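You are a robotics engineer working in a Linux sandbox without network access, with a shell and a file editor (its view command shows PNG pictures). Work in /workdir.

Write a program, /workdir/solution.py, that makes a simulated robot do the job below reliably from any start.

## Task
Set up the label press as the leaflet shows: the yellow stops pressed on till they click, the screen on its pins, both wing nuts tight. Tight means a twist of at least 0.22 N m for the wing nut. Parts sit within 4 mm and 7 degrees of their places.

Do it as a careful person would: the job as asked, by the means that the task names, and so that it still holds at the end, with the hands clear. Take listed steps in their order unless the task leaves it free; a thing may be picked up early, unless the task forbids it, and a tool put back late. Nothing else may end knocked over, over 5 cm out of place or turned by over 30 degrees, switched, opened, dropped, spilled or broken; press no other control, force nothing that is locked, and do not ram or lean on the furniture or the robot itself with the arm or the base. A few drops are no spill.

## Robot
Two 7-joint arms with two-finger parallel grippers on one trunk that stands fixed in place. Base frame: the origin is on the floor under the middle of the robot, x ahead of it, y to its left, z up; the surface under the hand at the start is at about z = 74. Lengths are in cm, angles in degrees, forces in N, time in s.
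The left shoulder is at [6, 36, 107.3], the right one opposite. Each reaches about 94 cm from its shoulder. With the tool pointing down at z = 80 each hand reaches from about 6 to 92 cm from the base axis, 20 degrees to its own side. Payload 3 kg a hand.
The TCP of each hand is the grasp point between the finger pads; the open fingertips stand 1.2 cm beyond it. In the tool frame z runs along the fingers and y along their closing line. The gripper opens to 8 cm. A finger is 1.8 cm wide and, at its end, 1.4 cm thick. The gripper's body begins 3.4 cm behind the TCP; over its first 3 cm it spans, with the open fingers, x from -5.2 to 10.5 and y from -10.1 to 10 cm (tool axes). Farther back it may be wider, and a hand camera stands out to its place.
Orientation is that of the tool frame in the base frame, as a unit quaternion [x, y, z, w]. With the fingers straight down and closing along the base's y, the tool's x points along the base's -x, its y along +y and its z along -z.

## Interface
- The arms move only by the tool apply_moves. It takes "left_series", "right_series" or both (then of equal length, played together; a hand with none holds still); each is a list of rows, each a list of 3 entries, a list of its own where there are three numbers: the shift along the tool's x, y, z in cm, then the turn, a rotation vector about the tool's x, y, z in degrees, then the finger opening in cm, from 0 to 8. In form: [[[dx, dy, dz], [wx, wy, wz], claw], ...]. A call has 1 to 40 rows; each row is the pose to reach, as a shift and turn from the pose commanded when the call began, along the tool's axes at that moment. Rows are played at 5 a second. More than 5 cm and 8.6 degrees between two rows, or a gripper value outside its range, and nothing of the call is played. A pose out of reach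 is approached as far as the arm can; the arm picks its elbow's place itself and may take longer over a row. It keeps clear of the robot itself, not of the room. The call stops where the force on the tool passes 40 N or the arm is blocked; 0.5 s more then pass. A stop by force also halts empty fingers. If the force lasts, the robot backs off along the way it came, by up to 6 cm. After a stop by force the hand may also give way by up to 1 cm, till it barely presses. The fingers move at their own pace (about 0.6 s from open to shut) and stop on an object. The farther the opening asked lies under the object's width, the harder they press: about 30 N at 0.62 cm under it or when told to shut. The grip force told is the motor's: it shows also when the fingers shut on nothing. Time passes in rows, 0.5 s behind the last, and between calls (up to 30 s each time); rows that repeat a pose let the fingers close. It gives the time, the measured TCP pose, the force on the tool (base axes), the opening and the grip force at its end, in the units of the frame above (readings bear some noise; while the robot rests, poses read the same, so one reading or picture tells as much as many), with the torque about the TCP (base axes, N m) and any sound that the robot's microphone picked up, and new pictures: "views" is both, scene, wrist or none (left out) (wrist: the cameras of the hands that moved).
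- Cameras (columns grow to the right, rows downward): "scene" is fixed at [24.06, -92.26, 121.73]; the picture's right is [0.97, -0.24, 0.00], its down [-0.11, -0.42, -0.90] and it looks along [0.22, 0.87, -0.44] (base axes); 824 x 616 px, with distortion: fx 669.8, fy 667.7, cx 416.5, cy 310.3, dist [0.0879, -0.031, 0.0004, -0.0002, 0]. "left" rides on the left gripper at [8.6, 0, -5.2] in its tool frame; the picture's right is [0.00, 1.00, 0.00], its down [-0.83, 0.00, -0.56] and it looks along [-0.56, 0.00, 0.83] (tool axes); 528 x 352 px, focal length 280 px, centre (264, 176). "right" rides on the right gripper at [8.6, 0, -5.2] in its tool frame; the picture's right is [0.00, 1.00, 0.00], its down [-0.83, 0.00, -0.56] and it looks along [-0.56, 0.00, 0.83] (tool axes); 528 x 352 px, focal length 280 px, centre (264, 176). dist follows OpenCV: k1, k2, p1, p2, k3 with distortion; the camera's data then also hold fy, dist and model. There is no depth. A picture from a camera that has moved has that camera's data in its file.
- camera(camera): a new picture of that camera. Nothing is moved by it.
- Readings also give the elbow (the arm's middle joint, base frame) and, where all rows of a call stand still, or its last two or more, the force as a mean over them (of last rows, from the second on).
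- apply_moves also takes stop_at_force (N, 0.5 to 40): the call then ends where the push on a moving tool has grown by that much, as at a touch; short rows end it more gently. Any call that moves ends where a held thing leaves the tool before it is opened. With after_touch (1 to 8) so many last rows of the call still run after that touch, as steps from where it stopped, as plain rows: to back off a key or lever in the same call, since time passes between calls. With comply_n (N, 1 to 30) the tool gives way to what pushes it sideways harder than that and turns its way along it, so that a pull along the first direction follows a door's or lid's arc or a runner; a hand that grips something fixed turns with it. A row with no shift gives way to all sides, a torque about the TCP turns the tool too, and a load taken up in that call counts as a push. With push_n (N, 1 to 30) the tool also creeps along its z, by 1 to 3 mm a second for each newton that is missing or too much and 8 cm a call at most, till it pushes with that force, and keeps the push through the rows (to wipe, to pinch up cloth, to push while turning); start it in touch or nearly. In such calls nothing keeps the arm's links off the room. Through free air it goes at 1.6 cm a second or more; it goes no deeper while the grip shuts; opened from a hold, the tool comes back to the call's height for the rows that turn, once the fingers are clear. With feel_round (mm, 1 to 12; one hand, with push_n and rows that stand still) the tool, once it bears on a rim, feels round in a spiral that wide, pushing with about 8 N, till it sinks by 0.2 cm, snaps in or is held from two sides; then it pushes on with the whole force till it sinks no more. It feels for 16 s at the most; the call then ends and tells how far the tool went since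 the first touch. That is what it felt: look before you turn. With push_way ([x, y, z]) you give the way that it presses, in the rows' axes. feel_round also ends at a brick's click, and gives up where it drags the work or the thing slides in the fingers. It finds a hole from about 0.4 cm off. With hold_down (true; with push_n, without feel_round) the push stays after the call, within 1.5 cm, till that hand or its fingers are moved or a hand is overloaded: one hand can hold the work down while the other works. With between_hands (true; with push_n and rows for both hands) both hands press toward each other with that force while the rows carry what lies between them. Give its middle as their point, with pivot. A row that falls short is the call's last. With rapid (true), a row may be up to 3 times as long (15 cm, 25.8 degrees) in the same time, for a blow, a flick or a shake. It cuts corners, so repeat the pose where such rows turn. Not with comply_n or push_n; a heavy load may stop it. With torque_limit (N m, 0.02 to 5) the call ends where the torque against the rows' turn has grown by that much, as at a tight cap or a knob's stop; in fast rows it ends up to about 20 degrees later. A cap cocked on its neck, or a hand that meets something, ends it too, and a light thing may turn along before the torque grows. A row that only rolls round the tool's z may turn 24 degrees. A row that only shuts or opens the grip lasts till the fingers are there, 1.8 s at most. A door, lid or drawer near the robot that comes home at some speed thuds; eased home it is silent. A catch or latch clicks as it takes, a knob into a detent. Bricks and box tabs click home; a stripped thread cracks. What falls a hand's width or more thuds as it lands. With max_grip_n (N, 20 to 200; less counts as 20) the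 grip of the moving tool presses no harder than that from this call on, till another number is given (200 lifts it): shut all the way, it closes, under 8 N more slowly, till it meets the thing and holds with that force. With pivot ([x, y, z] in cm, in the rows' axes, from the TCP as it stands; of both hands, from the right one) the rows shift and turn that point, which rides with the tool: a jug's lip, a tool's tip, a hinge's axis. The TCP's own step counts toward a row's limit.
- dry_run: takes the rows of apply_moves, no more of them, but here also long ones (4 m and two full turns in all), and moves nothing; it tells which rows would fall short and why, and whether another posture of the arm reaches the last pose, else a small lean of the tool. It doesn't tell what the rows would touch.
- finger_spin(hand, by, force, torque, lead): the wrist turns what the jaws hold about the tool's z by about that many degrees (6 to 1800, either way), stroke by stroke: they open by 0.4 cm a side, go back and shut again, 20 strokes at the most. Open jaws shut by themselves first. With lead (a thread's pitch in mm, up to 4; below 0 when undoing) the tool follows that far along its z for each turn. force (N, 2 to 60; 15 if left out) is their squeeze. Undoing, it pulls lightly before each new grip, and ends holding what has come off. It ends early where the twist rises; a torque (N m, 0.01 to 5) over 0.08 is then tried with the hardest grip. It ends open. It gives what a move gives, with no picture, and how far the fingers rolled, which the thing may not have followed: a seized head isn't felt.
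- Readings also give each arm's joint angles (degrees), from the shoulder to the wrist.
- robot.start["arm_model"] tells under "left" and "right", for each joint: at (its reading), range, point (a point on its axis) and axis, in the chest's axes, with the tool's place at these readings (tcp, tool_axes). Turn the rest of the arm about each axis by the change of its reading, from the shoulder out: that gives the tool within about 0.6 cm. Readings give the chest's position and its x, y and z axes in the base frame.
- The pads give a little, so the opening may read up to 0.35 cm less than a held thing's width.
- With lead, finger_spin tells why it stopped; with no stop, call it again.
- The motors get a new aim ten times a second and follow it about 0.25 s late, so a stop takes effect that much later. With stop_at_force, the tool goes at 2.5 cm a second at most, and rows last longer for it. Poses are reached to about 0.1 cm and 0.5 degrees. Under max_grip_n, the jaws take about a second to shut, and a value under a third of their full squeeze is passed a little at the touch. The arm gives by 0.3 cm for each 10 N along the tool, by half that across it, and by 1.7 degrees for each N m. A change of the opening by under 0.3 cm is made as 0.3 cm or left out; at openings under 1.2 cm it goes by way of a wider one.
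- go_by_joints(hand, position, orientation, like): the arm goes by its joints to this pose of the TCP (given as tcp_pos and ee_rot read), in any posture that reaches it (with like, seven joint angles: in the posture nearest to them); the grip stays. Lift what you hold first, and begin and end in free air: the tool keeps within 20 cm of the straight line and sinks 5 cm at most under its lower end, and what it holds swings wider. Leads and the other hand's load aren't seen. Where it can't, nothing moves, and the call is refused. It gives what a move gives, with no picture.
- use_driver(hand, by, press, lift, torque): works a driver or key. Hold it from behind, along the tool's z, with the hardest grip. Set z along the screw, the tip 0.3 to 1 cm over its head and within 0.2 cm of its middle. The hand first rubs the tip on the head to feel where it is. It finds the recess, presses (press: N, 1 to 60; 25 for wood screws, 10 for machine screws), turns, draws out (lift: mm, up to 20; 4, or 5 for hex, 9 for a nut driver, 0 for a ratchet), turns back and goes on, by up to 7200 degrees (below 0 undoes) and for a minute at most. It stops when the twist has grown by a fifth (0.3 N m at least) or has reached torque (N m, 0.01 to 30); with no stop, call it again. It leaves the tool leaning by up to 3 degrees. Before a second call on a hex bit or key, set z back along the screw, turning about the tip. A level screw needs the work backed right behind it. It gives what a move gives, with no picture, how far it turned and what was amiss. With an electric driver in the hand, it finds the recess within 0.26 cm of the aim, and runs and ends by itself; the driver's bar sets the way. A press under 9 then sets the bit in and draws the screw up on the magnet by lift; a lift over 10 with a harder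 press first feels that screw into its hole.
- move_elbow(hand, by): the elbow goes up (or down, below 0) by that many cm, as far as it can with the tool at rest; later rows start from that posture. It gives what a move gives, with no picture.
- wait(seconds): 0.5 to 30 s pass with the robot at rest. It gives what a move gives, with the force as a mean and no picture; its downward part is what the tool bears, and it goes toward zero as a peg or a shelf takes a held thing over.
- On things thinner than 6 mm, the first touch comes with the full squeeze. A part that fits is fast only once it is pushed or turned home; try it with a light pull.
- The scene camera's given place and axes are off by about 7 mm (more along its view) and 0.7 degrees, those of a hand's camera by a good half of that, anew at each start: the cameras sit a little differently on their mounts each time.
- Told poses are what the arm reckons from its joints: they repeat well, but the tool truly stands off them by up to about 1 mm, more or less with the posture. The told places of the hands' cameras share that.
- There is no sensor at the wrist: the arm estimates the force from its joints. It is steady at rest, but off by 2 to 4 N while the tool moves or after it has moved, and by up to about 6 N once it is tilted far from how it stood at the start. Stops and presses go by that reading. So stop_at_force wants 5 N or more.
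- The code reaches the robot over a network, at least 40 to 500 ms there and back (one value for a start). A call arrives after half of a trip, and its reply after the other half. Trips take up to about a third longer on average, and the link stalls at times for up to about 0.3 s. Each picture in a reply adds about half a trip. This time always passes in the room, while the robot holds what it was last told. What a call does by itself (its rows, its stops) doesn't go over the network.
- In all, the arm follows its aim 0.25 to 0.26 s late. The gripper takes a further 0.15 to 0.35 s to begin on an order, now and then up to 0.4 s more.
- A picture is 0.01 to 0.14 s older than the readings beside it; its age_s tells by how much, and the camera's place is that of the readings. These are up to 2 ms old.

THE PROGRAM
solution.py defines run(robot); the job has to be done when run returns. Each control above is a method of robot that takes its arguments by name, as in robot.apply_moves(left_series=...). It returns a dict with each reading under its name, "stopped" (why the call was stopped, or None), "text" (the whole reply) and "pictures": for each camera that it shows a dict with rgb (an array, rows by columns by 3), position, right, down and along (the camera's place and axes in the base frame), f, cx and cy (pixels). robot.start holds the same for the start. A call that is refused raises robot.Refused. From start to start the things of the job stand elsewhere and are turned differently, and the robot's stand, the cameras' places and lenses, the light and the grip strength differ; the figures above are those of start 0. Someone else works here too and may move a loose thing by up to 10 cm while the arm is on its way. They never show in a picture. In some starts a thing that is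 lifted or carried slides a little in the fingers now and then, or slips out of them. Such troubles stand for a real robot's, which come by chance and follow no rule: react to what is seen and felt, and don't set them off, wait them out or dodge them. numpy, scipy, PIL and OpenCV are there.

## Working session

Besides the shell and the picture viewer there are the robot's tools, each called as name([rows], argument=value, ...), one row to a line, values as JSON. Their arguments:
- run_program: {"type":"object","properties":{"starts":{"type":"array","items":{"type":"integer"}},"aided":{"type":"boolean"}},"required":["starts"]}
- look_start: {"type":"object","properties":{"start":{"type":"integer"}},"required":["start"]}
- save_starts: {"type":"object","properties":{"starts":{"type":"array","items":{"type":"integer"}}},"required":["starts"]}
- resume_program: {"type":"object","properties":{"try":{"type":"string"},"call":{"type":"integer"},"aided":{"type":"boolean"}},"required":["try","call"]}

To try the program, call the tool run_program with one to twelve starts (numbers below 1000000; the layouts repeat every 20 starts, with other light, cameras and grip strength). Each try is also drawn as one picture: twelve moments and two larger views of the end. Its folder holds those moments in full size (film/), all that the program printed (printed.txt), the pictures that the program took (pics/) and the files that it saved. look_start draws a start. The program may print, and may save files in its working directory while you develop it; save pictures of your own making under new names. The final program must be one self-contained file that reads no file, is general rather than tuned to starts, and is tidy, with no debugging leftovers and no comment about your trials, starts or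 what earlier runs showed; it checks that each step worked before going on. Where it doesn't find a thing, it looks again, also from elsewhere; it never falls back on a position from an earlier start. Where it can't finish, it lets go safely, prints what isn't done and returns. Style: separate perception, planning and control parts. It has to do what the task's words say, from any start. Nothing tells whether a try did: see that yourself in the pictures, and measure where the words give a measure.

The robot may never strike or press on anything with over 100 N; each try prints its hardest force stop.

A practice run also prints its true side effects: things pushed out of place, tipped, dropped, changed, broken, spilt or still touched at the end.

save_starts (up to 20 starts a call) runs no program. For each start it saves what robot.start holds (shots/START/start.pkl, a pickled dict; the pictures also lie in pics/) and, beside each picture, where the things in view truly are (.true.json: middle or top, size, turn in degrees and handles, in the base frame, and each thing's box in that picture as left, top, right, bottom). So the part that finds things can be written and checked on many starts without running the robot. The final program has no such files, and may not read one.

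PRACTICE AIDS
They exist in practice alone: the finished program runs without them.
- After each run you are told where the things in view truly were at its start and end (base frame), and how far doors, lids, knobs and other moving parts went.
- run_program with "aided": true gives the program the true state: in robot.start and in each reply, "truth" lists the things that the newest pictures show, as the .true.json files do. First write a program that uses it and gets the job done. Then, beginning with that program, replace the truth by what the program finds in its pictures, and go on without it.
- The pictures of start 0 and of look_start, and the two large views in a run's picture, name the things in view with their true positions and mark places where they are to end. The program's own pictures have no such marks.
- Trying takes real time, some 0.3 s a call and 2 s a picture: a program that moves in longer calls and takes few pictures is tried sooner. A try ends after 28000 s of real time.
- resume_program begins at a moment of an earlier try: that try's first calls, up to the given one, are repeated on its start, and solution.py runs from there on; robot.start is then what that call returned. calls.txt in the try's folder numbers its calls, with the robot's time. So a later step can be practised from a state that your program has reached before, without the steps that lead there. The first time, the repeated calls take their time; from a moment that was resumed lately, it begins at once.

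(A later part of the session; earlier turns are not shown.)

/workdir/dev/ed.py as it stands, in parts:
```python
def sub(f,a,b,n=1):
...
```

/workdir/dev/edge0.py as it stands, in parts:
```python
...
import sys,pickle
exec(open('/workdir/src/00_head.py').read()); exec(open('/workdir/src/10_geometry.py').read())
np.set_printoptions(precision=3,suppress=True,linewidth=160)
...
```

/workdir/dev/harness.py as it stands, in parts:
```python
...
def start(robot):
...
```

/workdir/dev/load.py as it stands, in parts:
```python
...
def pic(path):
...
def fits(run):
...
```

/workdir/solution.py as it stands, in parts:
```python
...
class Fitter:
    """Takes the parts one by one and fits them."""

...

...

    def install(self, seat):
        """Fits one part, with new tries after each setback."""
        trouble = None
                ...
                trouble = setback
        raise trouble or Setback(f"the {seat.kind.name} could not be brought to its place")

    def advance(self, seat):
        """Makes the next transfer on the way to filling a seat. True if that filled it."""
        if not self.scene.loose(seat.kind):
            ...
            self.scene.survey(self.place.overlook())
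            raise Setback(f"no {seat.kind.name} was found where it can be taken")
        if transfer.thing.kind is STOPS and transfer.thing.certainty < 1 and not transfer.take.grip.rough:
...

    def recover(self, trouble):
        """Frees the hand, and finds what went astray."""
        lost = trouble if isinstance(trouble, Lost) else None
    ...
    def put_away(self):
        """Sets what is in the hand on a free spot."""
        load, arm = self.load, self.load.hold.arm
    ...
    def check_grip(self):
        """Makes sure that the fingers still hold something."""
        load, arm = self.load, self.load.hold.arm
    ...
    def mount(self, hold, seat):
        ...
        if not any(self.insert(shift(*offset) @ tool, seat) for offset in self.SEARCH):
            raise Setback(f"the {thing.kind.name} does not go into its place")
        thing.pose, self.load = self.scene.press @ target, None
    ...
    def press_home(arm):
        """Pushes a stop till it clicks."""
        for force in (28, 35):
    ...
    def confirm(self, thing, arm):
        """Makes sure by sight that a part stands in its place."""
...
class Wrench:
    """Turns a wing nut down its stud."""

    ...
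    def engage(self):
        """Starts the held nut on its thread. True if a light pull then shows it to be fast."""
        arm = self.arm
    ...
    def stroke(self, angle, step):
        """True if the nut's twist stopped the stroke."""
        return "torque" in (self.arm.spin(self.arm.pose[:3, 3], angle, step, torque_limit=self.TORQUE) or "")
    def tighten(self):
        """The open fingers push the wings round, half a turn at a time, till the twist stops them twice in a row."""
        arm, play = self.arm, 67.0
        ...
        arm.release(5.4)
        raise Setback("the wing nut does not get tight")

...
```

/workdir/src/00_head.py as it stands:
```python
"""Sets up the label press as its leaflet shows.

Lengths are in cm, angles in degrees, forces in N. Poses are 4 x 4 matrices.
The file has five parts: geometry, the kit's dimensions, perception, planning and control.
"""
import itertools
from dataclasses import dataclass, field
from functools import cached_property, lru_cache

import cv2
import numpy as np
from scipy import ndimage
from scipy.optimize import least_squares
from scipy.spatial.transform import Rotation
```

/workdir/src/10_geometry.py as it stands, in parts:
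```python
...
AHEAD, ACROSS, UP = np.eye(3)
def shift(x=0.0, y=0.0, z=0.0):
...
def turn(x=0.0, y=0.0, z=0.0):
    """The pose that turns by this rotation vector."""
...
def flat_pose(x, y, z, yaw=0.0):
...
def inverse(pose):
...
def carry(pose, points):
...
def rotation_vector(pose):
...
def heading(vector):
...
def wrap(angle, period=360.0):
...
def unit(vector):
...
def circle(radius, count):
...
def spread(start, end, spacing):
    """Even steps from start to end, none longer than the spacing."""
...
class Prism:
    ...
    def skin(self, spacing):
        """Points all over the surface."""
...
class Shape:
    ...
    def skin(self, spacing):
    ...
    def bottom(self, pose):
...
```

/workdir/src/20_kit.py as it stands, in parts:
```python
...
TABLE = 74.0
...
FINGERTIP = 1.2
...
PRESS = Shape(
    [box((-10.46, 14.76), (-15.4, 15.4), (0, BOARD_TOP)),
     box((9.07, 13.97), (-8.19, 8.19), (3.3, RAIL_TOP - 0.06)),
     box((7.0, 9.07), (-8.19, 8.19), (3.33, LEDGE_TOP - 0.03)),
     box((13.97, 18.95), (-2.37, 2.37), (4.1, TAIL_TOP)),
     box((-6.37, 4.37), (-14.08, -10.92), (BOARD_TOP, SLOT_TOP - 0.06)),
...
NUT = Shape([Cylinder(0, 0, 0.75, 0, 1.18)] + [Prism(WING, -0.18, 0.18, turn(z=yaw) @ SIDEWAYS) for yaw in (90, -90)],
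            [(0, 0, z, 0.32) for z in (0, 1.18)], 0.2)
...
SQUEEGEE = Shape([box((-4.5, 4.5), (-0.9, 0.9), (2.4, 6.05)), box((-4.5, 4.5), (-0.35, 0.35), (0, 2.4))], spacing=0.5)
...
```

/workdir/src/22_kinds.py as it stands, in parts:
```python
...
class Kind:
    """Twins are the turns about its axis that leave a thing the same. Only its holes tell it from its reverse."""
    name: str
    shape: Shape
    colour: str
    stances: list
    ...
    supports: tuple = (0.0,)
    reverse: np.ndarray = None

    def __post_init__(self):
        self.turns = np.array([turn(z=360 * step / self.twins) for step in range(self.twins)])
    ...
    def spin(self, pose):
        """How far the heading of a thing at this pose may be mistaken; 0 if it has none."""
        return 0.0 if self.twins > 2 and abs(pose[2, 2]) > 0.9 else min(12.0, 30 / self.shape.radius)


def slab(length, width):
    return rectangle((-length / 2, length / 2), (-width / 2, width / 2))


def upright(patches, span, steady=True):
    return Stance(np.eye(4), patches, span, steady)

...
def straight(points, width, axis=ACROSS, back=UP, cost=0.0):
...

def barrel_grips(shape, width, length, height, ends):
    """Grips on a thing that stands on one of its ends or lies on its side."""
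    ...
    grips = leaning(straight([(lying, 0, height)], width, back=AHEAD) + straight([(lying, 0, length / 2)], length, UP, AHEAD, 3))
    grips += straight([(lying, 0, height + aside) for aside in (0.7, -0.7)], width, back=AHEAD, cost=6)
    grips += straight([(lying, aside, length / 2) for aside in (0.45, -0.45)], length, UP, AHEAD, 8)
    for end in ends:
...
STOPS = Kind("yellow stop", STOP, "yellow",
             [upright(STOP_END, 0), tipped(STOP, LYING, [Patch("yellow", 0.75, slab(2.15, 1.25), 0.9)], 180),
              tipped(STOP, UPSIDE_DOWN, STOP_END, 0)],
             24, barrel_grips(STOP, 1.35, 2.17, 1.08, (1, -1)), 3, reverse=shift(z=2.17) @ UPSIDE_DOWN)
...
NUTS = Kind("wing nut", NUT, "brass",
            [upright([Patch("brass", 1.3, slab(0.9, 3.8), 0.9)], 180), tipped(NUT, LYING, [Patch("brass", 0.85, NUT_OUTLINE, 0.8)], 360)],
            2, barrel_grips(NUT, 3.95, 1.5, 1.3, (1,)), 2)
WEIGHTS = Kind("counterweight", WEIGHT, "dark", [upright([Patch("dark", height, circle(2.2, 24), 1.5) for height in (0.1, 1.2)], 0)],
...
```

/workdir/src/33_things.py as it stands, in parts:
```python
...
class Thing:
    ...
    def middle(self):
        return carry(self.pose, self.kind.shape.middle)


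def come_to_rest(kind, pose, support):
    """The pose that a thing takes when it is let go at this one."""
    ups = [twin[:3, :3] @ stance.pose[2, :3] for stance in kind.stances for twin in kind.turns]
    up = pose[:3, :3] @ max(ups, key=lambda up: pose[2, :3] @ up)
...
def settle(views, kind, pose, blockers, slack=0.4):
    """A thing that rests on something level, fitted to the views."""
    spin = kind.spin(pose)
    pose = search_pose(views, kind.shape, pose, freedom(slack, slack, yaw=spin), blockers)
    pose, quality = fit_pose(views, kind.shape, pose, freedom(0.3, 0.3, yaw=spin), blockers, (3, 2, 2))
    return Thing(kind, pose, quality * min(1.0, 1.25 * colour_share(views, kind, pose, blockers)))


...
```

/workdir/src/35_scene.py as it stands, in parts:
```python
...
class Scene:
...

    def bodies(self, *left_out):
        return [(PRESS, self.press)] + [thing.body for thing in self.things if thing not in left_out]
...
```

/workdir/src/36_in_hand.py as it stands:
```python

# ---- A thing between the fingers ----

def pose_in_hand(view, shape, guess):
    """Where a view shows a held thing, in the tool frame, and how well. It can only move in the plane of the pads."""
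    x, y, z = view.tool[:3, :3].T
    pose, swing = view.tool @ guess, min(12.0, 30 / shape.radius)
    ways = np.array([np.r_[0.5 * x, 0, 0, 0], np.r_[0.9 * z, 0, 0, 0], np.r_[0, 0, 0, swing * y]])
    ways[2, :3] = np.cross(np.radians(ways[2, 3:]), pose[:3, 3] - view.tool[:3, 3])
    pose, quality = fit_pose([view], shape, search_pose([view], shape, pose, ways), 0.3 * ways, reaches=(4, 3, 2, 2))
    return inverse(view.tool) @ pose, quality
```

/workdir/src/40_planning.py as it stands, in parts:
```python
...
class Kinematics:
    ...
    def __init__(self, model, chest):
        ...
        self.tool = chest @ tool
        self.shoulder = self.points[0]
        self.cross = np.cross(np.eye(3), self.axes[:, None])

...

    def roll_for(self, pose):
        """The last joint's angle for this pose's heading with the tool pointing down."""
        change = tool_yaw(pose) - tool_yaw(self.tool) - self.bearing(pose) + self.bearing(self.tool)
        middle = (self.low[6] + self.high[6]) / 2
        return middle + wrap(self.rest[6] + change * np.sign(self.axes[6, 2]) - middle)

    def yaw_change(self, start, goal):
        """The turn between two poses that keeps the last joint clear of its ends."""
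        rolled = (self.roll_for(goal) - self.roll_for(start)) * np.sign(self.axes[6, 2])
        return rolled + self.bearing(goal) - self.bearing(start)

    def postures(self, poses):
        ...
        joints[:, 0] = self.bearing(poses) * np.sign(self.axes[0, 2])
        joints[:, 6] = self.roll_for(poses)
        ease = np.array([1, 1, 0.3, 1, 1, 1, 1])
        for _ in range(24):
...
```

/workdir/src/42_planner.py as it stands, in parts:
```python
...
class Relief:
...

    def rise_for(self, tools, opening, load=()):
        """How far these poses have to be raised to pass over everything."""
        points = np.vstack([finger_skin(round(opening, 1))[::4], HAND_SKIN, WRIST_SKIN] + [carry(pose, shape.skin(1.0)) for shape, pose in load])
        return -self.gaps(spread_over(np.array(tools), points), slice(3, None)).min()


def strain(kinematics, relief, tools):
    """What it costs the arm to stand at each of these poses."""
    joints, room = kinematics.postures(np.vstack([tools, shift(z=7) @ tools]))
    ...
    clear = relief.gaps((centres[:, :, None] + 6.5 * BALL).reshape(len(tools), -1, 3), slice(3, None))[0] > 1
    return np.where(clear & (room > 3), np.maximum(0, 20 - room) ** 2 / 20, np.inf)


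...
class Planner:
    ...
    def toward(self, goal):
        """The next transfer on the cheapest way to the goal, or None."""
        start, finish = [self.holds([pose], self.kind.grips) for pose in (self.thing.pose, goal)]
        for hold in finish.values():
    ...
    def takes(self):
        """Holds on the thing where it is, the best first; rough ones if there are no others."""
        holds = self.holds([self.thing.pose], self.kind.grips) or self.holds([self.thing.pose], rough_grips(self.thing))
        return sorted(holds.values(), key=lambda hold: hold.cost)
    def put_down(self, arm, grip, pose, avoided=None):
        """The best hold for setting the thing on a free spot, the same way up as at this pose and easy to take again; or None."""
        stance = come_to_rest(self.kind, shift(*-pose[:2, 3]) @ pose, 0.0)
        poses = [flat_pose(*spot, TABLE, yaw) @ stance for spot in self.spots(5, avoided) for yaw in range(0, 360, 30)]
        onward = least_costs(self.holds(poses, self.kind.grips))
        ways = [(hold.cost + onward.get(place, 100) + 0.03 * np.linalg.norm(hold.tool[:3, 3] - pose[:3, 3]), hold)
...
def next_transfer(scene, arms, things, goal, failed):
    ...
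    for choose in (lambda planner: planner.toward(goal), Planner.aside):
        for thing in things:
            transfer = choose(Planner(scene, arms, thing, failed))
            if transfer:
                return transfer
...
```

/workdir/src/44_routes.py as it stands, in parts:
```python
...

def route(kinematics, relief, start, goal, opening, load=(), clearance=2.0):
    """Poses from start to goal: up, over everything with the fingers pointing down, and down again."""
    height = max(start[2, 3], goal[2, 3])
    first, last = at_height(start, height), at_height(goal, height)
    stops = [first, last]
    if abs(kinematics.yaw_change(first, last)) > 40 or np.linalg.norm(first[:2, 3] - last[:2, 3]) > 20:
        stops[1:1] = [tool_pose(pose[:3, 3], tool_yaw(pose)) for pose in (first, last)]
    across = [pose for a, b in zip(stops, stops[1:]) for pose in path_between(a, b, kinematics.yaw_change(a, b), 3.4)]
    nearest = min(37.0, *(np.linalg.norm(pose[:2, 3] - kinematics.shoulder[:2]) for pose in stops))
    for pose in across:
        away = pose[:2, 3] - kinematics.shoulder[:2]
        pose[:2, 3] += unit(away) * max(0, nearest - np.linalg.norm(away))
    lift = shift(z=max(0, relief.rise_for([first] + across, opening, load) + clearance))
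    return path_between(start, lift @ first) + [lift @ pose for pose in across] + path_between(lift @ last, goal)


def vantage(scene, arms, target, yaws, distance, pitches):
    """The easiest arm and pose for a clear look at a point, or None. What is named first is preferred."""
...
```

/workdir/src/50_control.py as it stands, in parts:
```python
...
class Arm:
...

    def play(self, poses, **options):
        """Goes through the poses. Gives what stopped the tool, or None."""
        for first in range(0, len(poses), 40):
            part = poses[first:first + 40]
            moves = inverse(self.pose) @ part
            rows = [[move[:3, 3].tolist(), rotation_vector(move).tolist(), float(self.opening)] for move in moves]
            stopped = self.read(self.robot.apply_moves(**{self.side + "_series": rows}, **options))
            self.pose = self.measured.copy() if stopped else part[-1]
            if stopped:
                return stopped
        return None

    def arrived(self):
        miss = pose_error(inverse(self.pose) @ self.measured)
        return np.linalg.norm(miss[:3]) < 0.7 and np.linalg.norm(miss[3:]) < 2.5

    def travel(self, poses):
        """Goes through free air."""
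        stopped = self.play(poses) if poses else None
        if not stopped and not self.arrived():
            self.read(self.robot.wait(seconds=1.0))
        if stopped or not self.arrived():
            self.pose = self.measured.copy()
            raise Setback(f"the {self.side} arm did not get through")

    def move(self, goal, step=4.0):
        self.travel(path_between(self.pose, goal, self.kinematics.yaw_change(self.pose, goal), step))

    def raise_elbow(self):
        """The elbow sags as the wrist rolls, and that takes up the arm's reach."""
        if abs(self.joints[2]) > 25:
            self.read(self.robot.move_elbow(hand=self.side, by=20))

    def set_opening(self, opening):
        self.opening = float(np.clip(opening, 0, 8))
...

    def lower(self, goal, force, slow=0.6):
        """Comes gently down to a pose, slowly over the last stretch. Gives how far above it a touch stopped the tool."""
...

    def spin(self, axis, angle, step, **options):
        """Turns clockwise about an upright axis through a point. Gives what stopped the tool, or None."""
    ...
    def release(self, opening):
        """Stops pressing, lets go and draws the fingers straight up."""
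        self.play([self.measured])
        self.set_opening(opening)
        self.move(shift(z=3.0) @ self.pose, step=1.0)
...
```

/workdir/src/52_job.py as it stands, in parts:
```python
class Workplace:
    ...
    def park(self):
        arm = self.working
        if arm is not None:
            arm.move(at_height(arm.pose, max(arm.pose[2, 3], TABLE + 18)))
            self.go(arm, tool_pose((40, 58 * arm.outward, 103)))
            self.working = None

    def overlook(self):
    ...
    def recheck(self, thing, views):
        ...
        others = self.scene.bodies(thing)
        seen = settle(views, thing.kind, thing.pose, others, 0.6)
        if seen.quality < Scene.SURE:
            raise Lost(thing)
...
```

```bash
cd /workdir && cat dev/ed.py && cat > /tmp/e.py <<'E'
exec(open('/workdir/dev/ed.py').read())
sub('22_kinds.py','''    """Twins are the turns about its axis that leave a thing the same. Only its holes tell it from its reverse."""''',
'''    """Twins are the turns about its axis that leave a thing the same. Only its holes tell it from its reverse.

    Rock is how far it can roll to either side where it lies.
    """''')
sub('22_kinds.py','''    reverse: np.ndarray = None
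''','''    reverse: np.ndarray = None
    rock: float = 0.0
''')
sub('22_kinds.py','''min(12.0, 30 / self.shape.radius)
''','''min(12.0, 30 / self.shape.radius)

    def rolls(self, pose):
        """The poses to which a thing at this one may roll, the level one first."""
        roll = wrap(heading(pose[2]), 180)
        if not self.rock or abs(pose[2, 2]) > 0.2 or abs(roll) > 1.5 * self.rock:
            return [pose]
        return [pose @ turn(z=roll + angle) for angle in (0, self.rock, -self.rock)]
''')
sub('22_kinds.py','''def barrel_grips(shape, width, length, height, ends):''','''def barrel_grips(shape, width, length, height, ends):''')
sub('22_kinds.py','''    grips += straight([(lying, 0, height + aside) for aside in (0.7, -0.7)], width, back=AHEAD, cost=6)
''','''    grips += straight([(lying, 0, height + 0.7 * end) for end in ends], width, back=AHEAD, cost=6)
''')
sub('22_kinds.py','''barrel_grips(NUT, 3.95, 1.5, 1.3, (1,)), 2)''','''barrel_grips(NUT, 3.95, 1.5, 1.3, (1,)), 2, rock=17.0)''')
sub('33_things.py','''    spin = kind.spin(pose)
    pose = search_pose(views, kind.shape, pose, freedom(slack, slack, yaw=spin), blockers)
    pose, quality = fit_pose(views, kind.shape, pose, freedom(0.3, 0.3, yaw=spin), blockers, (3, 2, 2))
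    return Thing(kind, pose, quality * min(1.0, 1.25 * colour_share(views, kind, pose, blockers)))
''','''    spin, options = kind.spin(pose), []
    for guess in kind.rolls(pose):
        guess = search_pose(views, kind.shape, guess, freedom(slack, slack, yaw=spin), blockers)
        pose, quality = fit_pose(views, kind.shape, guess, freedom(0.3, 0.3, yaw=spin), blockers, (3, 2, 2))
        options.append(Thing(kind, pose, quality * min(1.0, 1.25 * colour_share(views, kind, pose, blockers))))
    return max(options, key=lambda option: option.quality)
''')
sub('33_things.py','''        return carry(self.pose, self.kind.shape.middle)
''','''        return carry(self.pose, self.kind.shape.middle)

    @property
    def level(self):
        return self.kind.rolls(self.pose)[0]
''')
sub('42_planner.py','''for pose in (self.thing.pose, goal)]''','''for pose in (self.thing.level, goal)]''')
sub('42_planner.py','''self.holds([self.thing.pose], self.kind.grips) or''','''self.holds([self.thing.level], self.kind.grips) or''')
sub('42_planner.py','''        stance = come_to_rest(self.kind, shift(*-pose[:2, 3]) @ pose, 0.0)
        poses = [flat_pose(*spot, TABLE, yaw) @ stance for spot in self.spots(5, avoided) for yaw in range(0, 360, 30)]
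''','''        stance = pose if grip.rough else come_to_rest(self.kind, pose, 0.0)
        stance = shift(*-carry(stance, self.kind.shape.middle)[:2], -self.kind.shape.bottom(stance)) @ stance
        poses = [flat_pose(*spot, TABLE, yaw) @ stance for spot in self.spots(5, avoided) for yaw in range(0, 360, 30)]
''')
sub('42_planner.py','''    for thing in things:
        for other in scene.neighbours(thing, 14):
''','''    for thing in things:
        for other in [] if Planner(scene, arms, thing, failed).takes() else scene.neighbours(thing, 14):
''')
sub('42_planner.py','''    """What it costs the arm to stand at each of these poses."""''','''    """What it costs the arm to stand at each of these poses. It is loth to stretch, and to reach across the trunk."""''')
sub('42_planner.py','''    return np.where(clear & (room > 3), np.maximum(0, 20 - room) ** 2 / 20, np.inf)
''','''    stretch = np.linalg.norm(tools[:, :2, 3] - kinematics.shoulder[:2], axis=1) - 70
    across = -np.sign(kinematics.shoulder[1]) * np.stack([tools[:, 1, 3], centres[:, 0, 1]]) - 16
    costs = np.maximum(0, 20 - room) ** 2 / 20 + 0.6 * np.maximum(0, stretch) + np.maximum(0, across.max(0)) ** 2 / 4
    return np.where(clear & (room > 3), costs, np.inf)
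''')
sub('42_planner.py','''    def rise_for(self, tools, opening, load=()):
        """How far these poses have to be raised to pass over everything."""
        points = np.vstack([finger_skin(round(opening, 1))[::4], HAND_SKIN, WRIST_SKIN] + [carry(pose, shape.skin(1.0)) for shape, pose in load])
        return -self.gaps(spread_over(np.array(tools), points), slice(3, None)).min()
''','''    def safe_height(self, tools, opening, load=()):
        """The least height at which all these poses pass over everything."""
        points = [finger_skin(round(opening, 1))[::4], HAND_SKIN, WRIST_SKIN] + [carry(pose, shape.skin(1.0)) for shape, pose in load]
        tools = np.array(tools)
        return (tools[:, 2, 3] - self.gaps(spread_over(tools, np.vstack(points)), slice(3, None))[0]).max()
''')
s=open('/workdir/src/44_routes.py').read()
a=s.index('def route('); b=s.index('def vantage(')
s=s[:a]+'''def route(kinematics, relief, start, goal, opening, load=(), clearance=2.0):
    """Poses from start to goal: up, over everything with the fingers pointing down, and down again."""
    stops = [start, goal]
    if abs(kinematics.yaw_change(start, goal)) > 40 or np.linalg.norm(start[:2, 3] - goal[:2, 3]) > 20:
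        stops[1:1] = [tool_pose(kinematics.drawn_in(pose[:3, 3], 0, 79), tool_yaw(pose)) for pose in stops]
    across = [start.copy()] + [pose for a, b in zip(stops, stops[1:]) for pose in path_between(a, b, kinematics.yaw_change(a, b), 3.4)]
    nearest = min(37.0, *(np.linalg.norm(pose[:2, 3] - kinematics.shoulder[:2]) for pose in stops))
    for pose in across:
        pose[:3, 3] = kinematics.drawn_in(pose[:3, 3], nearest, np.inf)
    height = relief.safe_height(across, opening, load) + clearance
    across = [at_height(pose, max(height, pose[2, 3])) for pose in across]
    return path_between(start, across[0]) + across[1:] + path_between(across[-1], goal)


'''+s[b:]
s=s.replace('kinematics.drawn_in','kinematics.within')
open('/workdir/src/44_routes.py','w').write(s)
sub('40_planning.py','''    def roll_for(self, pose):
        """The last joint's angle for this pose's heading with the tool pointing down."""
        change = tool_yaw(pose) - tool_yaw(self.tool) - self.bearing(pose) + self.bearing(self.tool)
        middle = (self.low[6] + self.high[6]) / 2
        return middle + wrap(self.rest[6] + change * np.sign(self.axes[6, 2]) - middle)

    def yaw_change(self, start, goal):
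        """The turn between two poses that keeps the last joint clear of its ends."""
        rolled = (self.roll_for(goal) - self.roll_for(start)) * np.sign(self.axes[6, 2])
        return rolled + self.bearing(goal) - self.bearing(start)
''','''    def within(self, point, nearest, farthest):
        """The point, brought within these level distances of the shoulder."""
        away = point[:2] - self.shoulder[:2]
        return np.r_[self.shoulder[:2] + unit(away) * np.clip(np.linalg.norm(away), nearest, farthest), point[2]]

    def winding(self, pose):
        """How far clockwise the last joint stands from its middle, for this pose's heading with the tool pointing down."""
        change = tool_yaw(pose) - tool_yaw(self.tool) - self.bearing(pose) + self.bearing(self.tool)
        return wrap((self.rest[6] - self.middle[6]) * self.clockwise - change)

    def yaw_change(self, start, goal):
        """The turn between two poses that keeps the last joint clear of its ends."""
        return self.winding(start) - self.winding(goal) + self.bearing(goal) - self.bearing(start)
''')
sub('40_planning.py','''        joints[:, 6] = self.roll_for(poses)
''','''        joints[:, 6] = self.middle[6] + self.winding(poses) * self.clockwise
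''')
sub('40_planning.py','''        self.shoulder = self.points[0]
''','''        self.shoulder, self.middle, self.clockwise = self.points[0], (self.low + self.high) / 2, -np.sign(self.axes[6, 2])
''')
open('/workdir/src/36_in_hand.py','w').write('''

# ---- A thing between the fingers ----

def pose_in_hand(view, shape, guess, slack):
    """Where a view shows a held thing, in the tool frame, and how well. It can sink between the pads and swing in them."""
    y, z = view.tool[:3, 1:3].T
    pose, swing = view.tool @ guess, min(6.0, 24 / shape.radius)
    ways = np.array([np.r_[slack * z, 0, 0, 0], np.r_[np.cross(np.radians(swing * y), pose[:3, 3] - view.tool[:3, 3]), swing * y]])
    pose, quality = fit_pose([view], shape, search_pose([view], shape, pose, ways), 0.3 * ways, reaches=(4, 3, 2, 2))
    return inverse(view.tool) @ pose, quality


def slide_between(first, later, shape, pose):
    """How a held thing has moved in the tool frame from one view to a later one. A move too small to be sure of counts as none."""
    before, clarity = pose_in_hand(first, shape, pose, 0.2)
    after, quality = pose_in_hand(later, shape, before, 0.2)
    if quality < 0.8 * clarity:
        for sunk, swung in itertools.product((-0.7, 0, 0.7, 1.4), (0, 8, -8, 16, -16)):
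            option = pose_in_hand(later, shape, shift(z=sunk) @ turn(y=swung) @ before, 0.4)
            if option[1] > quality + 0.1:
                after, quality = option
    moved = np.linalg.norm(carry(after, shape.corners) - carry(before, shape.corners), axis=1).max()
    return after @ inverse(before) if moved > 0.25 and quality > 0.6 * clarity else np.eye(4)
''')
E
python3 /tmp/e.py && grep -n "roll_for\|rise_for" src/*.py dev/*.py; cat > /tmp/s.py <<'E'
exec(open('/workdir/dev/load.py').read())
import collections
for run in ('023_start1','023_start2','023_start6','023_start9'):
    F=fits(run); first=None; o=[]
    for i,f in enumerate(F):
        if f['name']!='PRESS': continue
        # the two in-hand views of this mount, and the view at the grip
        sh,T=f['views'][1].load[0]; pose=inverse(f['views'][1].tool)@T
        v0=F[i-4]['views'][0]
        before,c=pose_in_hand(v0,sh,pose,0.2); r=[]
        for v in f['views']:
            v.load=[]
            after,q=pose_in_hand(v,sh,before,0.2); S=slide_between(v0,v,sh,pose)
            moved=np.linalg.norm(carry(after,sh.corners)-carry(before,sh.corners),axis=1).max()
            r.append(f'{moved:.2f}/{q:.2f}'+('' if np.allclose(S,np.eye(4)) else f' SLID {S[:3,3].round(2)} {rotation_vector(S)[1]:.0f}'))
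        o.append(f"{F[i-1]['name']}({c:.2f}) "+' '.join(r))
    print(run,'; '.join(o))
E
time python3 /tmp/s.py
```

```text
def sub(f,a,b,n=1):
    f='/workdir/src/'+f if not f.startswith('/') else f
    s=open(f).read(); assert a in s,(f,a); assert n!=1 or s.count(a)==1,('ambiguous',f,a); open(f,'w').write(s.replace(a,b))
src/54_fitter.py:154:            target = target @ turn(z=arm.kinematics.roll_for(hold.tool) + Wrench.REACH)
src/54_fitter.py:230:        arm.spin(self.axis, -self.REACH - arm.kinematics.roll_for(arm.pose), 8)
src/54_fitter.py:243:            roll = arm.kinematics.roll_for(arm.pose)
023_start1 STOP(0.76) 0.05/0.68 0.05/0.65; STOP(0.64) 0.07/0.80 0.02/0.58; STOP(0.80) 0.04/0.87 0.03/0.78; PLATEN(0.91) 0.01/0.94 0.01/0.99; REST(0.40) 0.00/0.36 0.01/0.41; REST(0.44) 0.11/0.41 0.04/0.49; SCREEN(0.92) 0.01/0.83 0.01/0.83; BAR(0.61) 0.15/0.61 0.16/0.64; WASHER(0.77) 0.05/0.86 0.05/0.89; WASHER(0.70) 0.05/0.93 0.05/0.98; NUT(0.53) 0.01/0.62 0.01/0.58; NUT(0.59) 0.01/0.54 0.06/0.60; WEIGHT(0.43) 0.02/0.49 0.01/0.42; WEIGHT(0.46) 0.34/0.48 SLID [-0.   -0.   -0.17] 4 0.00/0.38; POT(0.74) 0.01/0.66 0.03/0.77; SQUEEGEE(0.60) 0.05/0.67 0.06/0.66
023_start2 STOP(0.70) 0.10/0.65 0.10/0.79; STOP(0.77) 0.05/0.77 0.04/0.67; STOP(0.76) 0.05/0.77 0.03/0.79; PLATEN(0.84) 0.03/1.00 0.03/0.99; REST(0.42) 0.11/0.40 0.03/0.38; REST(0.38) 0.01/0.36 0.00/0.39; SCREEN(0.79) 0.02/0.74 0.02/0.73; BAR(0.77) 0.02/0.83 0.01/0.69; WASHER(0.78) 0.03/0.90 0.04/0.88; WASHER(0.57) 0.04/0.92 0.04/0.94
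023_start6 STOP(0.81) 0.04/0.77 0.06/0.82; STOP(0.83) 0.04/0.85 0.03/0.81; STOP(0.80) 0.03/0.85 0.03/0.84; PLATEN(0.94) 0.01/0.96 0.01/0.97; REST(0.48) 0.01/0.45 0.01/0.49; REST(0.53) 0.03/0.44 0.03/0.50; SCREEN(0.69) 0.01/0.58 0.01/0.61; BAR(0.91) 0.01/0.96 0.02/0.88; WASHER(0.86) 0.02/0.87 0.03/0.91; WASHER(0.82) 0.07/0.94 0.06/0.96; NUT(0.58) 0.02/0.66 0.02/0.60; NUT(0.59) 0.02/0.54 0.08/0.53
023_start9 STOP(0.76) 0.02/0.87 0.03/0.84; STOP(0.80) 0.03/0.85 0.03/0.82; STOP(0.72) 0.03/0.83 0.04/0.82; PLATEN(0.85) 0.01/0.88 0.01/0.84; REST(0.28) 0.01/0.43 0.02/0.47; REST(0.37) 0.07/0.42 0.01/0.45; SCREEN(0.87) 0.04/0.71 0.04/0.74; BAR(0.92) 0.03/0.88 0.03/0.85; WASHER(0.87) 0.01/0.90 0.01/0.93; WASHER(0.83) 0.02/0.98 0.01/1.00; NUT(0.49) 0.01/0.56 0.01/0.61; NUT(0.63) 0.11/0.56 0.09/0.60; WEIGHT(0.51) 0.32/0.51 SLID [-0.    0.   -0.16] 4 0.00/0.49; WEIGHT(0.45) 0.33/0.57 SLID [ 0.   -0.   -0.16] 4 0.19/0.56; POT(0.56) 0.00/0.57 0.02/0.60; SQUEEGEE(0.64) 0.06/0.66 0.06/0.66; SQUEEGEE(0.35) 0.01/0.34 0.02/0.33; SQUEEGEE(0.75) 0.03/0.77 0.03/0.74; SQUEEGEE(0.34) 0.01/0.33 0.02/0.35; SQUEEGEE(0.73) 0.11/0.68 0.11/0.72
real	0m6.745s
user	0m6.117s
sys	0m0.630s
```

```bash
cd /workdir && sed -i 's/if moved > 0.25 and/if moved > 0.4 and/' src/36_in_hand.py && cat > /tmp/s.py <<'E'
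exec(open('/workdir/dev/load.py').read())
import collections
K={id(k.shape):k for k in Scene.ORDER}; res=collections.defaultdict(list)
for run in ('023_start1','023_start2','023_start6','023_start9'):
    F=fits(run); d='/workdir/runs/'+run+'/pics/'
    tc={}
    for side in('left','right'):
        vs=[View(pic(f[:-4]),Camera(),8) for f in sorted(glob.glob(d+f'*_{side}.png'))[1:7]]; tc[side]=table_colour(vs)
    cs=[]
    for i,f in enumerate(F):
        if i and F[i-1]['name']=='PRESS' and len(f['views'])==2 and f['n']-F[i-1]['n']<70 and len(f['blockers'])>0 and np.linalg.norm(f['start'][:2,3]-F[i-1]['views'][1].tool[:2,3])<9:
            v=f['views'][0]; h=F[i-1]['views'][0]
            if not any(np.allclose(c,v.camera.correction) for c in cs): cs.append(v.camera.correction)
            best=None
            for side in tc:
                v.camera.table_colour=tc[side]; v.__dict__.pop('masks',None); k=K[id(f['shape'])]
                t=settle([v],k,f['start'],f['blockers'],0.2)
                if best is None or t.quality>best[0].quality: best=t,side
            t,side=best; v.camera.table_colour=h.camera.table_colour=tc[side]; v.__dict__.pop('masks',None)
            n1=settle([v],k,shift(z=-0.9)@f['start'],f['blockers'],0.2); n2=settle([h],k,f['start'],f['blockers'],0.2)
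            dist=lambda t,T:np.linalg.norm(t.pose[:3,3]-T[:3,3])
            res[f['name']].append((t.quality,dist(t,f['start']),n1.quality,dist(n1,shift(z=-0.9)@f['start']),n2.quality,dist(n2,f['start'])))
for k,v in res.items():
    v=np.array(v); print(k,'pos q',v[:,0].round(2),'d',v[:,1].max().round(2),'\n   high q',v[:,2].round(2),'d',v[:,3].round(1),'\n   absent q',v[:,4].round(2))
E
time python3 /tmp/s.py
```

```text
STOP pos q [0.81 0.81 0.7  0.77 0.75 0.76 0.83 0.78 0.73 0.87 0.92 0.81] d 0.1 
   high q [0.   0.   0.28 0.   0.   0.   0.   0.   0.   0.   0.   0.  ] d [0.1 0.1 0.4 0.2 0.3 0.1 0.1 0.  0.1 0.  0.2 0.3] 
   absent q [0. 0. 0. 0. 0. 0. 0. 0. 0. 0. 0. 0.]
PLATEN pos q [0.95 0.9  0.92 0.96] d 0.11 
   high q [0.22 0.19 0.18 0.32] d [0.3 0.3 0.4 0.4] 
   absent q [0.02 0.04 0.02 0.02]
REST pos q [0.32 0.37 0.48 0.5  0.57 0.52 0.43 0.4 ] d 0.08 
   high q [0. 0. 0. 0. 0. 0. 0. 0.] d [0.2 0.2 0.1 0.1 0.1 0.2 0.  0. ] 
   absent q [0. 0. 0. 0. 0. 0. 0. 0.]
SCREEN pos q [0.67 0.64 0.76 0.76] d 0.09 
   high q [0.31 0.26 0.28 0.32] d [0.2 0.2 0.2 0.2] 
   absent q [0.08 0.08 0.07 0.11]
BAR pos q [0.78 0.83 0.83 0.72] d 0.1 
   high q [0. 0. 0. 0.] d [0.1 0.1 0.2 0.2] 
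   absent q [0.02 0.02 0.04 0.03]
WASHER pos q [0. 0. 0. 0. 0. 0. 0. 0.] d 0.11 
   high q [0. 0. 0. 0. 0. 0. 0. 0.] d [0. 0. 0. 0. 0. 0. 0. 0.] 
   absent q [0. 0. 0. 0. 0. 0. 0. 0.]
WEIGHT pos q [0.52 0.45 0.7  0.62] d 0.13 
   high q [0.34 0.24 0.   0.47] d [0.1 0.1 0.1 0.1] 
   absent q [0.1  0.13 0.1  0.1 ]
POT pos q [0.67 0.73] d 0.24 
   high q [0.4  0.35] d [0.2 0.1] 
   absent q [0.15 0.18]
SQUEEGEE pos q [0.66 0.93] d 0.36 
   high q [0. 0.] d [0.1 0.3] 
   absent q [0.18 0.2 ]
real	0m7.956s
user	0m9.634s
sys	0m0.499s
```

```bash
cd /workdir && sed -i 's/^import collections/import collections\ncolour_share=lambda *a:1.0/' /tmp/s.py && python3 /tmp/s.py
```

```text
STOP pos q [0.81 0.81 0.7  0.77 0.75 0.76 0.83 0.78 0.73 0.87 0.92 0.81] d 0.1 
   high q [0.3  0.33 0.32 0.26 0.33 0.32 0.32 0.31 0.36 0.33 0.37 0.37] d [0.1 0.1 0.4 0.2 0.3 0.1 0.1 0.  0.1 0.  0.2 0.3] 
   absent q [0.09 0.11 0.17 0.04 0.09 0.16 0.15 0.12 0.18 0.13 0.14 0.18]
PLATEN pos q [0.95 0.9  0.92 0.96] d 0.11 
   high q [0.22 0.19 0.18 0.36] d [0.3 0.3 0.4 0.4] 
   absent q [0.03 0.06 0.03 0.04]
REST pos q [0.59 0.59 0.6  0.64 0.63 0.63 0.61 0.57] d 0.08 
   high q [0.19 0.2  0.25 0.26 0.27 0.17 0.21 0.23] d [0.2 0.2 0.1 0.1 0.1 0.2 0.  0. ] 
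   absent q [0.03 0.02 0.03 0.02 0.03 0.04 0.04 0.03]
SCREEN pos q [0.67 0.64 0.76 0.76] d 0.09 
   high q [0.31 0.26 0.28 0.32] d [0.2 0.2 0.2 0.2] 
   absent q [0.08 0.08 0.07 0.11]
BAR pos q [0.78 0.83 0.83 0.72] d 0.1 
   high q [0. 0. 0. 0.] d [0.1 0.1 0.2 0.2] 
   absent q [0.02 0.02 0.04 0.04]
WASHER pos q [0.69 0.7  0.71 0.66 0.77 0.73 0.86 0.89] d 0.11 
   high q [0. 0. 0. 0. 0. 0. 0. 0.] d [0. 0. 0. 0. 0. 0. 0. 0.] 
   absent q [0.23 0.23 0.22 0.23 0.17 0.22 0.24 0.24]
WEIGHT pos q [0.53 0.55 0.7  0.64] d 0.13 
   high q [0.34 0.26 0.33 0.47] d [0.1 0.1 0.1 0.1] 
   absent q [0.14 0.34 0.15 0.4 ]
POT pos q [0.67 0.73] d 0.24 
   high q [0.4  0.35] d [0.2 0.1] 
   absent q [0.15 0.18]
SQUEEGEE pos q [0.66 0.93] d 0.36 
   high q [0.33 0.46] d [0.1 0.3] 
   absent q [0.18 0.2 ]
```

```bash
cd /workdir && cat > /tmp/e.py <<'E'
exec(open('/workdir/dev/ed.py').read())
s=open('/workdir/src/50_control.py').read()
a=s.index('    def play('); b=s.index('    def move(')
s=s[:a]+'''    def play(self, poses, **options):
        """Goes through the poses. Gives what stopped the tool, or None."""
        for first in range(0, len(poses), 40):
            part = poses[first:first + 40]
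            moves = inverse(self.pose) @ part
            rows = [[move[:3, 3].tolist(), rotation_vector(move).tolist(), float(self.opening)] for move in moves]
            try:
                stopped = self.read(self.robot.apply_moves(**{self.side + "_series": rows}, **options))
            except self.robot.Refused as refusal:
                raise Setback(f"a move was refused: {refusal}")
            self.pose = part[-1]
            if stopped or not self.arrived(3.0, 10.0):
                self.pose = self.measured.copy()
                return stopped or "out of reach"
        return None

    def arrived(self, distance=0.5, angle=2.0):
        miss = pose_error(inverse(self.pose) @ self.measured)
        return np.linalg.norm(miss[:3]) < distance and np.linalg.norm(miss[3:]) < angle

    def travel(self, poses):
        """Goes through free air. Over a long way small errors add up, and they are made good at its end."""
        stopped = self.play([part for a, b in zip([self.pose] + poses, poses) for part in path_between(a, b, None, 4.8, 8.3)])
        if not stopped and not self.arrived():
            goal = self.pose
            self.read(self.robot.wait(seconds=0.5))
            self.pose = self.measured.copy()
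            stopped = self.play(path_between(self.pose, goal))
        if stopped or not self.arrived():
            self.pose = self.measured.copy()
            raise Setback(f"the {self.side} arm did not get through")

'''+s[b:]
a=s.index('    def lower('); b=s.index('    def spin(')
s=s[:a]+'''    def probe(self, poses, force):
        """Goes up or down through the poses till a touch. True if there was one."""
        stopped = self.play(poses, stop_at_force=force)
        if stopped and "row's line" in stopped:
            height = self.measured[2, 3]
            self.pose = at_height(min(poses, key=lambda pose: abs(pose[2, 3] - height)), height)
        return bool(stopped)

    def lower(self, goal, force, slow=0.6, tries=3):
        """Comes gently down to a pose, slowly over the last stretch. Gives how far above it a touch held the tool."""
        near = shift(z=slow) @ goal
        for _ in range(tries):
            before = self.pose
            poses = path_between(before, near, step=0.45) if before[2, 3] > near[2, 3] else []
            poses += path_between(poses[-1] if poses else before, goal, step=0.1)
            touched = self.probe(poses or [goal], force)
            if not touched or self.pose[2, 3] > before[2, 3] - 0.08 or self.pose[2, 3] < goal[2, 3] + 0.3:
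                break
        return self.measured[2, 3] - goal[2, 3]

    def relax(self):
        """Stops pushing."""
        self.play(path_between(self.pose, self.measured))

'''+s[b:]
s=s.replace('''        """Stops pressing, lets go and draws the fingers straight up."""
        self.play([self.measured])
''','''        """Lets go and draws the fingers straight up."""
        self.relax()
''')
s=s.replace('''        if abs(self.joints[2]) > 25:
            self.read(self.robot.move_elbow(hand=self.side, by=20))
''','''        if abs(self.joints[2]) > 25:
            with suppress(self.robot.Refused):
                self.read(self.robot.move_elbow(hand=self.side, by=20))
''')
open('/workdir/src/50_control.py','w').write(s)
sub('00_head.py','import itertools\n','import itertools\nfrom contextlib import suppress\n')
sub('52_job.py','''        arm = self.working
        if arm is not None:
            arm.move(at_height(arm.pose, max(arm.pose[2, 3], TABLE + 18)))
            self.go(arm, tool_pose((40, 58 * arm.outward, 103)))
            self.working = None
''','''        arm = self.working
        if arm is not None:
            self.go(arm, tool_pose((42, 58 * arm.outward, 103)))
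            self.working = None
''')
sub('52_job.py','''        seen = settle(views, thing.kind, thing.pose, others, 0.6)
''','''        seen = settle(views, thing.kind, thing.pose, others, 0.5 + 0.15 * thing.kind.shape.radius)
''')
sub('35_scene.py','''    def bodies(self, *left_out):''','''    def rule_out(self, spot):
        """Notes that something unknown stands on the table here."""
        self.bare = self.bare[np.linalg.norm(self.bare - spot[:2], axis=1) > 10]

    def bodies(self, *left_out):''')
E
python3 /tmp/e.py; cat > src/54_fitter.py <<'E'


@dataclass
class Load:
    """A thing in a hand: how it was taken, its pose in the tool frame and a picture of it then, and how it has slid since."""
    thing: Thing
    hold: Hold
    taken: np.ndarray
    view: View
    slide: np.ndarray = field(default_factory=lambda: np.eye(4))

    @property
    def pose(self):
        return self.slide @ self.taken


class Fitter:
    """Takes the parts one by one and fits them."""

    ROUNDS = 30
    HOVER = 6.0
    TOUCH = 8.0
    SEARCH = np.vstack([(0, 0), circle(0.2, 6), circle(0.4, 10)])

    def __init__(self, place):
        self.place, self.scene = place, place.scene
        self.failed, self.load = [], None

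    def install(self, seat):
        """Fits one part, with new tries after each setback."""
        trouble = None
        for _ in range(self.ROUNDS):
            try:
                if trouble:
                    self.recover(trouble)
                    trouble = None
                if self.advance(seat):
                    return
            except Setback as setback:
                trouble = setback
        raise trouble or Setback(f"the {seat.kind.name} could not be brought to its place")

    def advance(self, seat):
        """Makes the next transfer on the way to filling a seat. True if that filled it."""
        if not self.scene.loose(seat.kind):
            self.place.find_again(seat.kind)
        transfer = next_transfer(self.scene, self.place.by_readiness(), self.scene.loose(seat.kind),
                                 self.scene.press @ seat.pose, self.failed)
        if transfer is None:
            self.scene.survey(self.place.overlook())
            raise Setback(f"no {seat.kind.name} was found where it can be taken")
        if transfer.thing.kind is STOPS and transfer.thing.certainty < 1 and not transfer.take.grip.rough:
            if self.place.inspect(transfer.thing):
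                return False
        with self.trying(transfer.take):
            self.take(transfer.thing, transfer.take)
        with self.trying(transfer.give):
            if transfer.final:
                self.mount(transfer.give, seat)
            else:
                self.set_down(transfer.give)
        return transfer.final

    @contextmanager
    def trying(self, hold):
        """A hold that ends in a setback is remembered, so that others are tried first."""
        self.failed.append(hold)
        yield
        self.failed.pop()

    def recover(self, trouble):
        """Frees the hand, and finds what went astray."""
        lost = trouble if isinstance(trouble, Lost) else None
        if self.load:
            try:
                self.put_away()
            except Lost as slipped:
                lost = slipped
        if lost:
            self.scene.forget(lost.thing)
            self.place.find_again(lost.thing.kind, lost.around)

    def put_away(self):
        """Sets what is in the hand on a free spot."""
        load, arm = self.load, self.load.hold.arm
        self.check_grip()
        planner = Planner(self.scene, [arm], load.thing, self.failed)
        hold = planner.put_down(arm, load.hold.grip, arm.pose @ inverse(load.hold.grip.pose)) or load.hold
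        load.thing.certainty = 0.0
        with self.trying(hold):
            self.set_down(hold, 3.0)

    # ---- Taking and carrying ----

    def take(self, thing, hold):
        """Looks at the thing on the way down to it, grips it, and notes how it sits in the hand."""
        arm, kind, others = hold.arm, thing.kind, self.scene.bodies(thing)
        planned = hold.tool @ inverse(hold.grip.pose)
        thing.pose, arm.opening = planned, hold.opening
        self.place.go(arm, shift(z=self.HOVER) @ hold.tool)
        views = [arm.look()]
        self.place.recheck(thing, views)

        def aim():
            return (thing.pose if hold.grip.rough else thing.level) @ hold.grip.pose

        if np.abs(aim() - hold.tool)[:3, :3].max() > 0.4:
            raise Setback(f"the {kind.name} lies turned another way")
        if arm.lower(shift(z=2.4) @ aim(), self.TOUCH, slow=0) > 0.4:
            raise Lost(thing)
        views.append(arm.look())
        spin = kind.spin(thing.pose)
        thing.pose, quality = fit_pose(views, kind.shape, thing.pose, freedom(0.3, 0.3, 0.15, yaw=spin), others)
        if quality < Scene.SURE:
            raise Lost(thing)
        feel = 0.45 * (kind is WASHERS or len(kind.rolls(thing.pose)) > 1)
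        if arm.lower(shift(z=-feel) @ aim(), self.TOUCH, slow=0.6 + feel) > feel + 0.3:
            arm.release(hold.opening)
            raise Lost(thing)
        if feel:
            arm.play([at_height(arm.pose, arm.measured[2, 3] + 0.03)])
        arm.set_opening(0)
        if not (arm.gap > 0.5 if hold.grip.rough else -0.6 < arm.gap - hold.grip.width < 0.3):
            arm.release(hold.opening)
            raise Lost(thing)
        view = arm.look()
        miss = carry(inverse(view.tool), aim()[:3, 3])
        pose = view.tool @ shift(miss[0], 0, miss[2]) @ inverse(aim()) @ thing.pose
        if spin and not hold.grip.rough:
            pose = fit_pose([view], kind.shape, pose, freedom(0.2, 0.2, yaw=spin / 2), others, (6, 4, 3, 2))[0]
        self.load = Load(thing, hold, inverse(view.tool) @ pose, view)

    def check_grip(self):
        """Makes sure that the fingers still hold something."""
        load, arm = self.load, self.load.hold.arm
        if arm.gap < 0.25:
            self.load = None
            raise Lost(load.thing, np.r_[arm.pose[:2, 3], TABLE + 1])

    def carry_to(self, tool):
        load, arm = self.load, self.load.hold.arm
        try:
            self.place.go(arm, tool, load)
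        except Setback:
            arm.read(arm.robot.wait(seconds=1.0))
            self.check_grip()
            raise

    def look_at_load(self):
        """A picture, which also tells whether the load has slid."""
        self.check_grip()
        load, shape = self.load, self.load.thing.kind.shape
        view = load.hold.arm.look()
        load.slide = slide_between(load.view, view, shape, load.taken)
        view.load = [(shape, view.tool @ load.pose)]
        return view

    def set_down(self, hold, leeway=1.3):
        """Puts the load on the table. It may meet it this much sooner than expected."""
        load, arm, kind = self.load, hold.arm, self.load.thing.kind
        self.carry_to(shift(z=self.HOVER) @ hold.tool)
        self.look_at_load()
        tool = hold.tool @ inverse(load.slide)
        tool = shift(z=TABLE - kind.shape.bottom(tool @ load.pose)) @ tool
        short = arm.lower(shift(z=-0.15) @ tool, self.TOUCH)
        self.check_grip()
        if short > leeway:
            self.scene.rule_out(tool[:3, 3])
            raise Setback(f"the spot for the {kind.name} is taken")
        load.thing.pose, self.load = come_to_rest(kind, arm.measured @ load.pose, TABLE), None
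        arm.release(hold.opening)

    # ---- Fitting ----

    def mount(self, hold, seat):
        """Looks at the press on the way down to the seat, brings the load home and lets it go."""
        load, arm, thing = self.load, hold.arm, self.load.thing
        target = inverse(self.scene.press) @ hold.tool @ inverse(hold.grip.pose)
        if seat.kind is NUTS:
            target = target @ turn(z=arm.kinematics.winding(hold.tool) + Wrench.REACH)
        self.carry_to(shift(z=seat.guided + 5.0) @ self.scene.press @ target @ inverse(load.pose))
        views = [self.look_at_load()]
        if seat.kind is NUTS and abs(rotation_vector(load.slide)[1]) > 3:
            raise Setback("the wing nut has tilted in the fingers")
        if arm.lower(shift(z=seat.guided + 1.2) @ self.scene.press @ target @ inverse(load.pose), self.TOUCH, slow=0) > 0.4:
            raise Setback(f"the way to the {thing.kind.name}'s place is blocked")
        views.append(self.look_at_load())
        press = fit_pose(views, PRESS, self.scene.press, freedom(0.3, 0.3, 0.2, yaw=0.3), self.scene.bodies(thing)[1:])[0]
        if not any(self.insert(shift(*offset) @ press @ target, seat) for offset in self.SEARCH):
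            raise Setback(f"the {thing.kind.name} does not go into its place")
        thing.pose, self.load = self.scene.press @ target, None
        thing.fitted = True
        with suppress(Setback):
            if seat.kind is NUTS:
                Wrench(arm, press @ seat.pose).tighten()
            else:
                arm.release(hold.opening)
        if seat.kind not in (STOPS, NUTS) and not self.place.confirm(thing, arm):
            raise Lost(thing)

    def insert(self, home, seat):
        """One try at bringing the load to this pose. True if it went."""
        arm, tool = self.load.hold.arm, home @ inverse(self.load.pose)
        above = shift(z=seat.guided + 0.4) @ tool
        arm.play(path_between(arm.pose, at_height(arm.pose, above[2, 3]), step=0.45) + [above])
        self.check_grip()
        arm.pose = arm.measured.copy()
        if seat.kind is NUTS:
            arm.lower(tool, self.TOUCH, seat.guided, tries=2)
            return Wrench(arm, home).engage()
        if seat.kind is SQUEEGEES and not self.dip_corner(home, seat.guided):
            return False
        arm.heard = ""
        short = arm.lower(tool, self.TOUCH, seat.guided)
        if 0.25 < short < seat.guided - 0.35:
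            short = arm.lower(tool, 18, seat.guided)
        self.check_grip()
        return short < 0.7 and self.press_home(arm) if seat.kind is STOPS else short < 0.5

    def dip_corner(self, home, depth):
        """Starts a blade in its slot: one corner first, along to the slot's end, then the other. True if it is in."""
        arm, back = self.load.hold.arm, inverse(self.load.pose)

        def tool(end, along, tilt, height=-0.7):
            corner = shift(x=end * SQUEEGEE.corners[:, 0].max())
            return home @ shift(end * along, 0, depth + height) @ corner @ turn(y=end * tilt) @ inverse(corner) @ back

        end = min((1, -1), key=lambda end: tool(end, 0, 7)[2, 2])
        arm.move(tool(end, -0.5, 7, 0.4))
        if arm.lower(tool(end, -0.5, 7), self.TOUCH, slow=1.1) > 0.4:
            return False
        arm.play(path_between(arm.pose, tool(end, 0.25, 7), step=0.15) + [tool(end, 0.25, tilt) for tilt in spread(6, 0, 0.75)]
                 + [tool(end, 0.05, 0, -1.0)], stop_at_force=25)
        return True

    @staticmethod
    def press_home(arm):
        """Pushes a stop till it clicks."""
        for force in (28, 35):
            if "snap" not in arm.heard:
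                arm.lower(shift(z=-1.3) @ arm.pose, force, slow=1.3, tries=1)
        return "snap" in arm.heard


class Wrench:
    """Turns a wing nut down its stud."""

    REACH = 100.0
    TORQUE = 0.5

    def __init__(self, arm, nut):
        self.arm, self.axis = arm, nut[:3, 3]

    def engage(self):
        """Starts the held nut on its thread. True if a light pull then shows it to be fast."""
        arm = self.arm
        arm.play([shift(z=-0.12) @ arm.measured])
        jammed = arm.spin(self.axis, 2 * self.REACH, 8, torque_limit=self.TORQUE)
        arm.relax()
        start = arm.pose
        fast = arm.probe(path_between(start, shift(z=0.6) @ start, step=0.1), 8)
        if fast and not jammed:
            arm.play([start])
            return True
        arm.spin(self.axis, -self.REACH - arm.kinematics.winding(arm.pose), 8)
        return False

    def stroke(self, angle, step):
        """True if the nut's twist stopped the stroke."""
        return "torque" in (self.arm.spin(self.arm.pose[:3, 3], angle, step, torque_limit=self.TORQUE) or "")

    def tighten(self):
        """The open fingers push the wings round, half a turn at a time, till the twist stops them twice in a row."""
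        arm, play = self.arm, 67.0
        arm.set_opening(5.4)
        arm.move(tool_pose(self.axis + (0, 0, FINGERTIP + 0.6), tool_yaw(arm.pose)))
        for _ in range(18):
            wound = arm.kinematics.winding(arm.pose)
            back = play + 180 * (wound - play > 40)
            arm.spin(arm.pose[:3, 3], -back, 22)
            arm.set_opening(2.2)
            if self.stroke(self.REACH - wound + back, 12) and self.stroke(45, 3):
                return arm.release(3.2)
            arm.set_opening(5.4)
            play = 20.0
        arm.release(5.4)
        raise Setback("the wing nut does not get tight")
E
```

```text
(no output)
```

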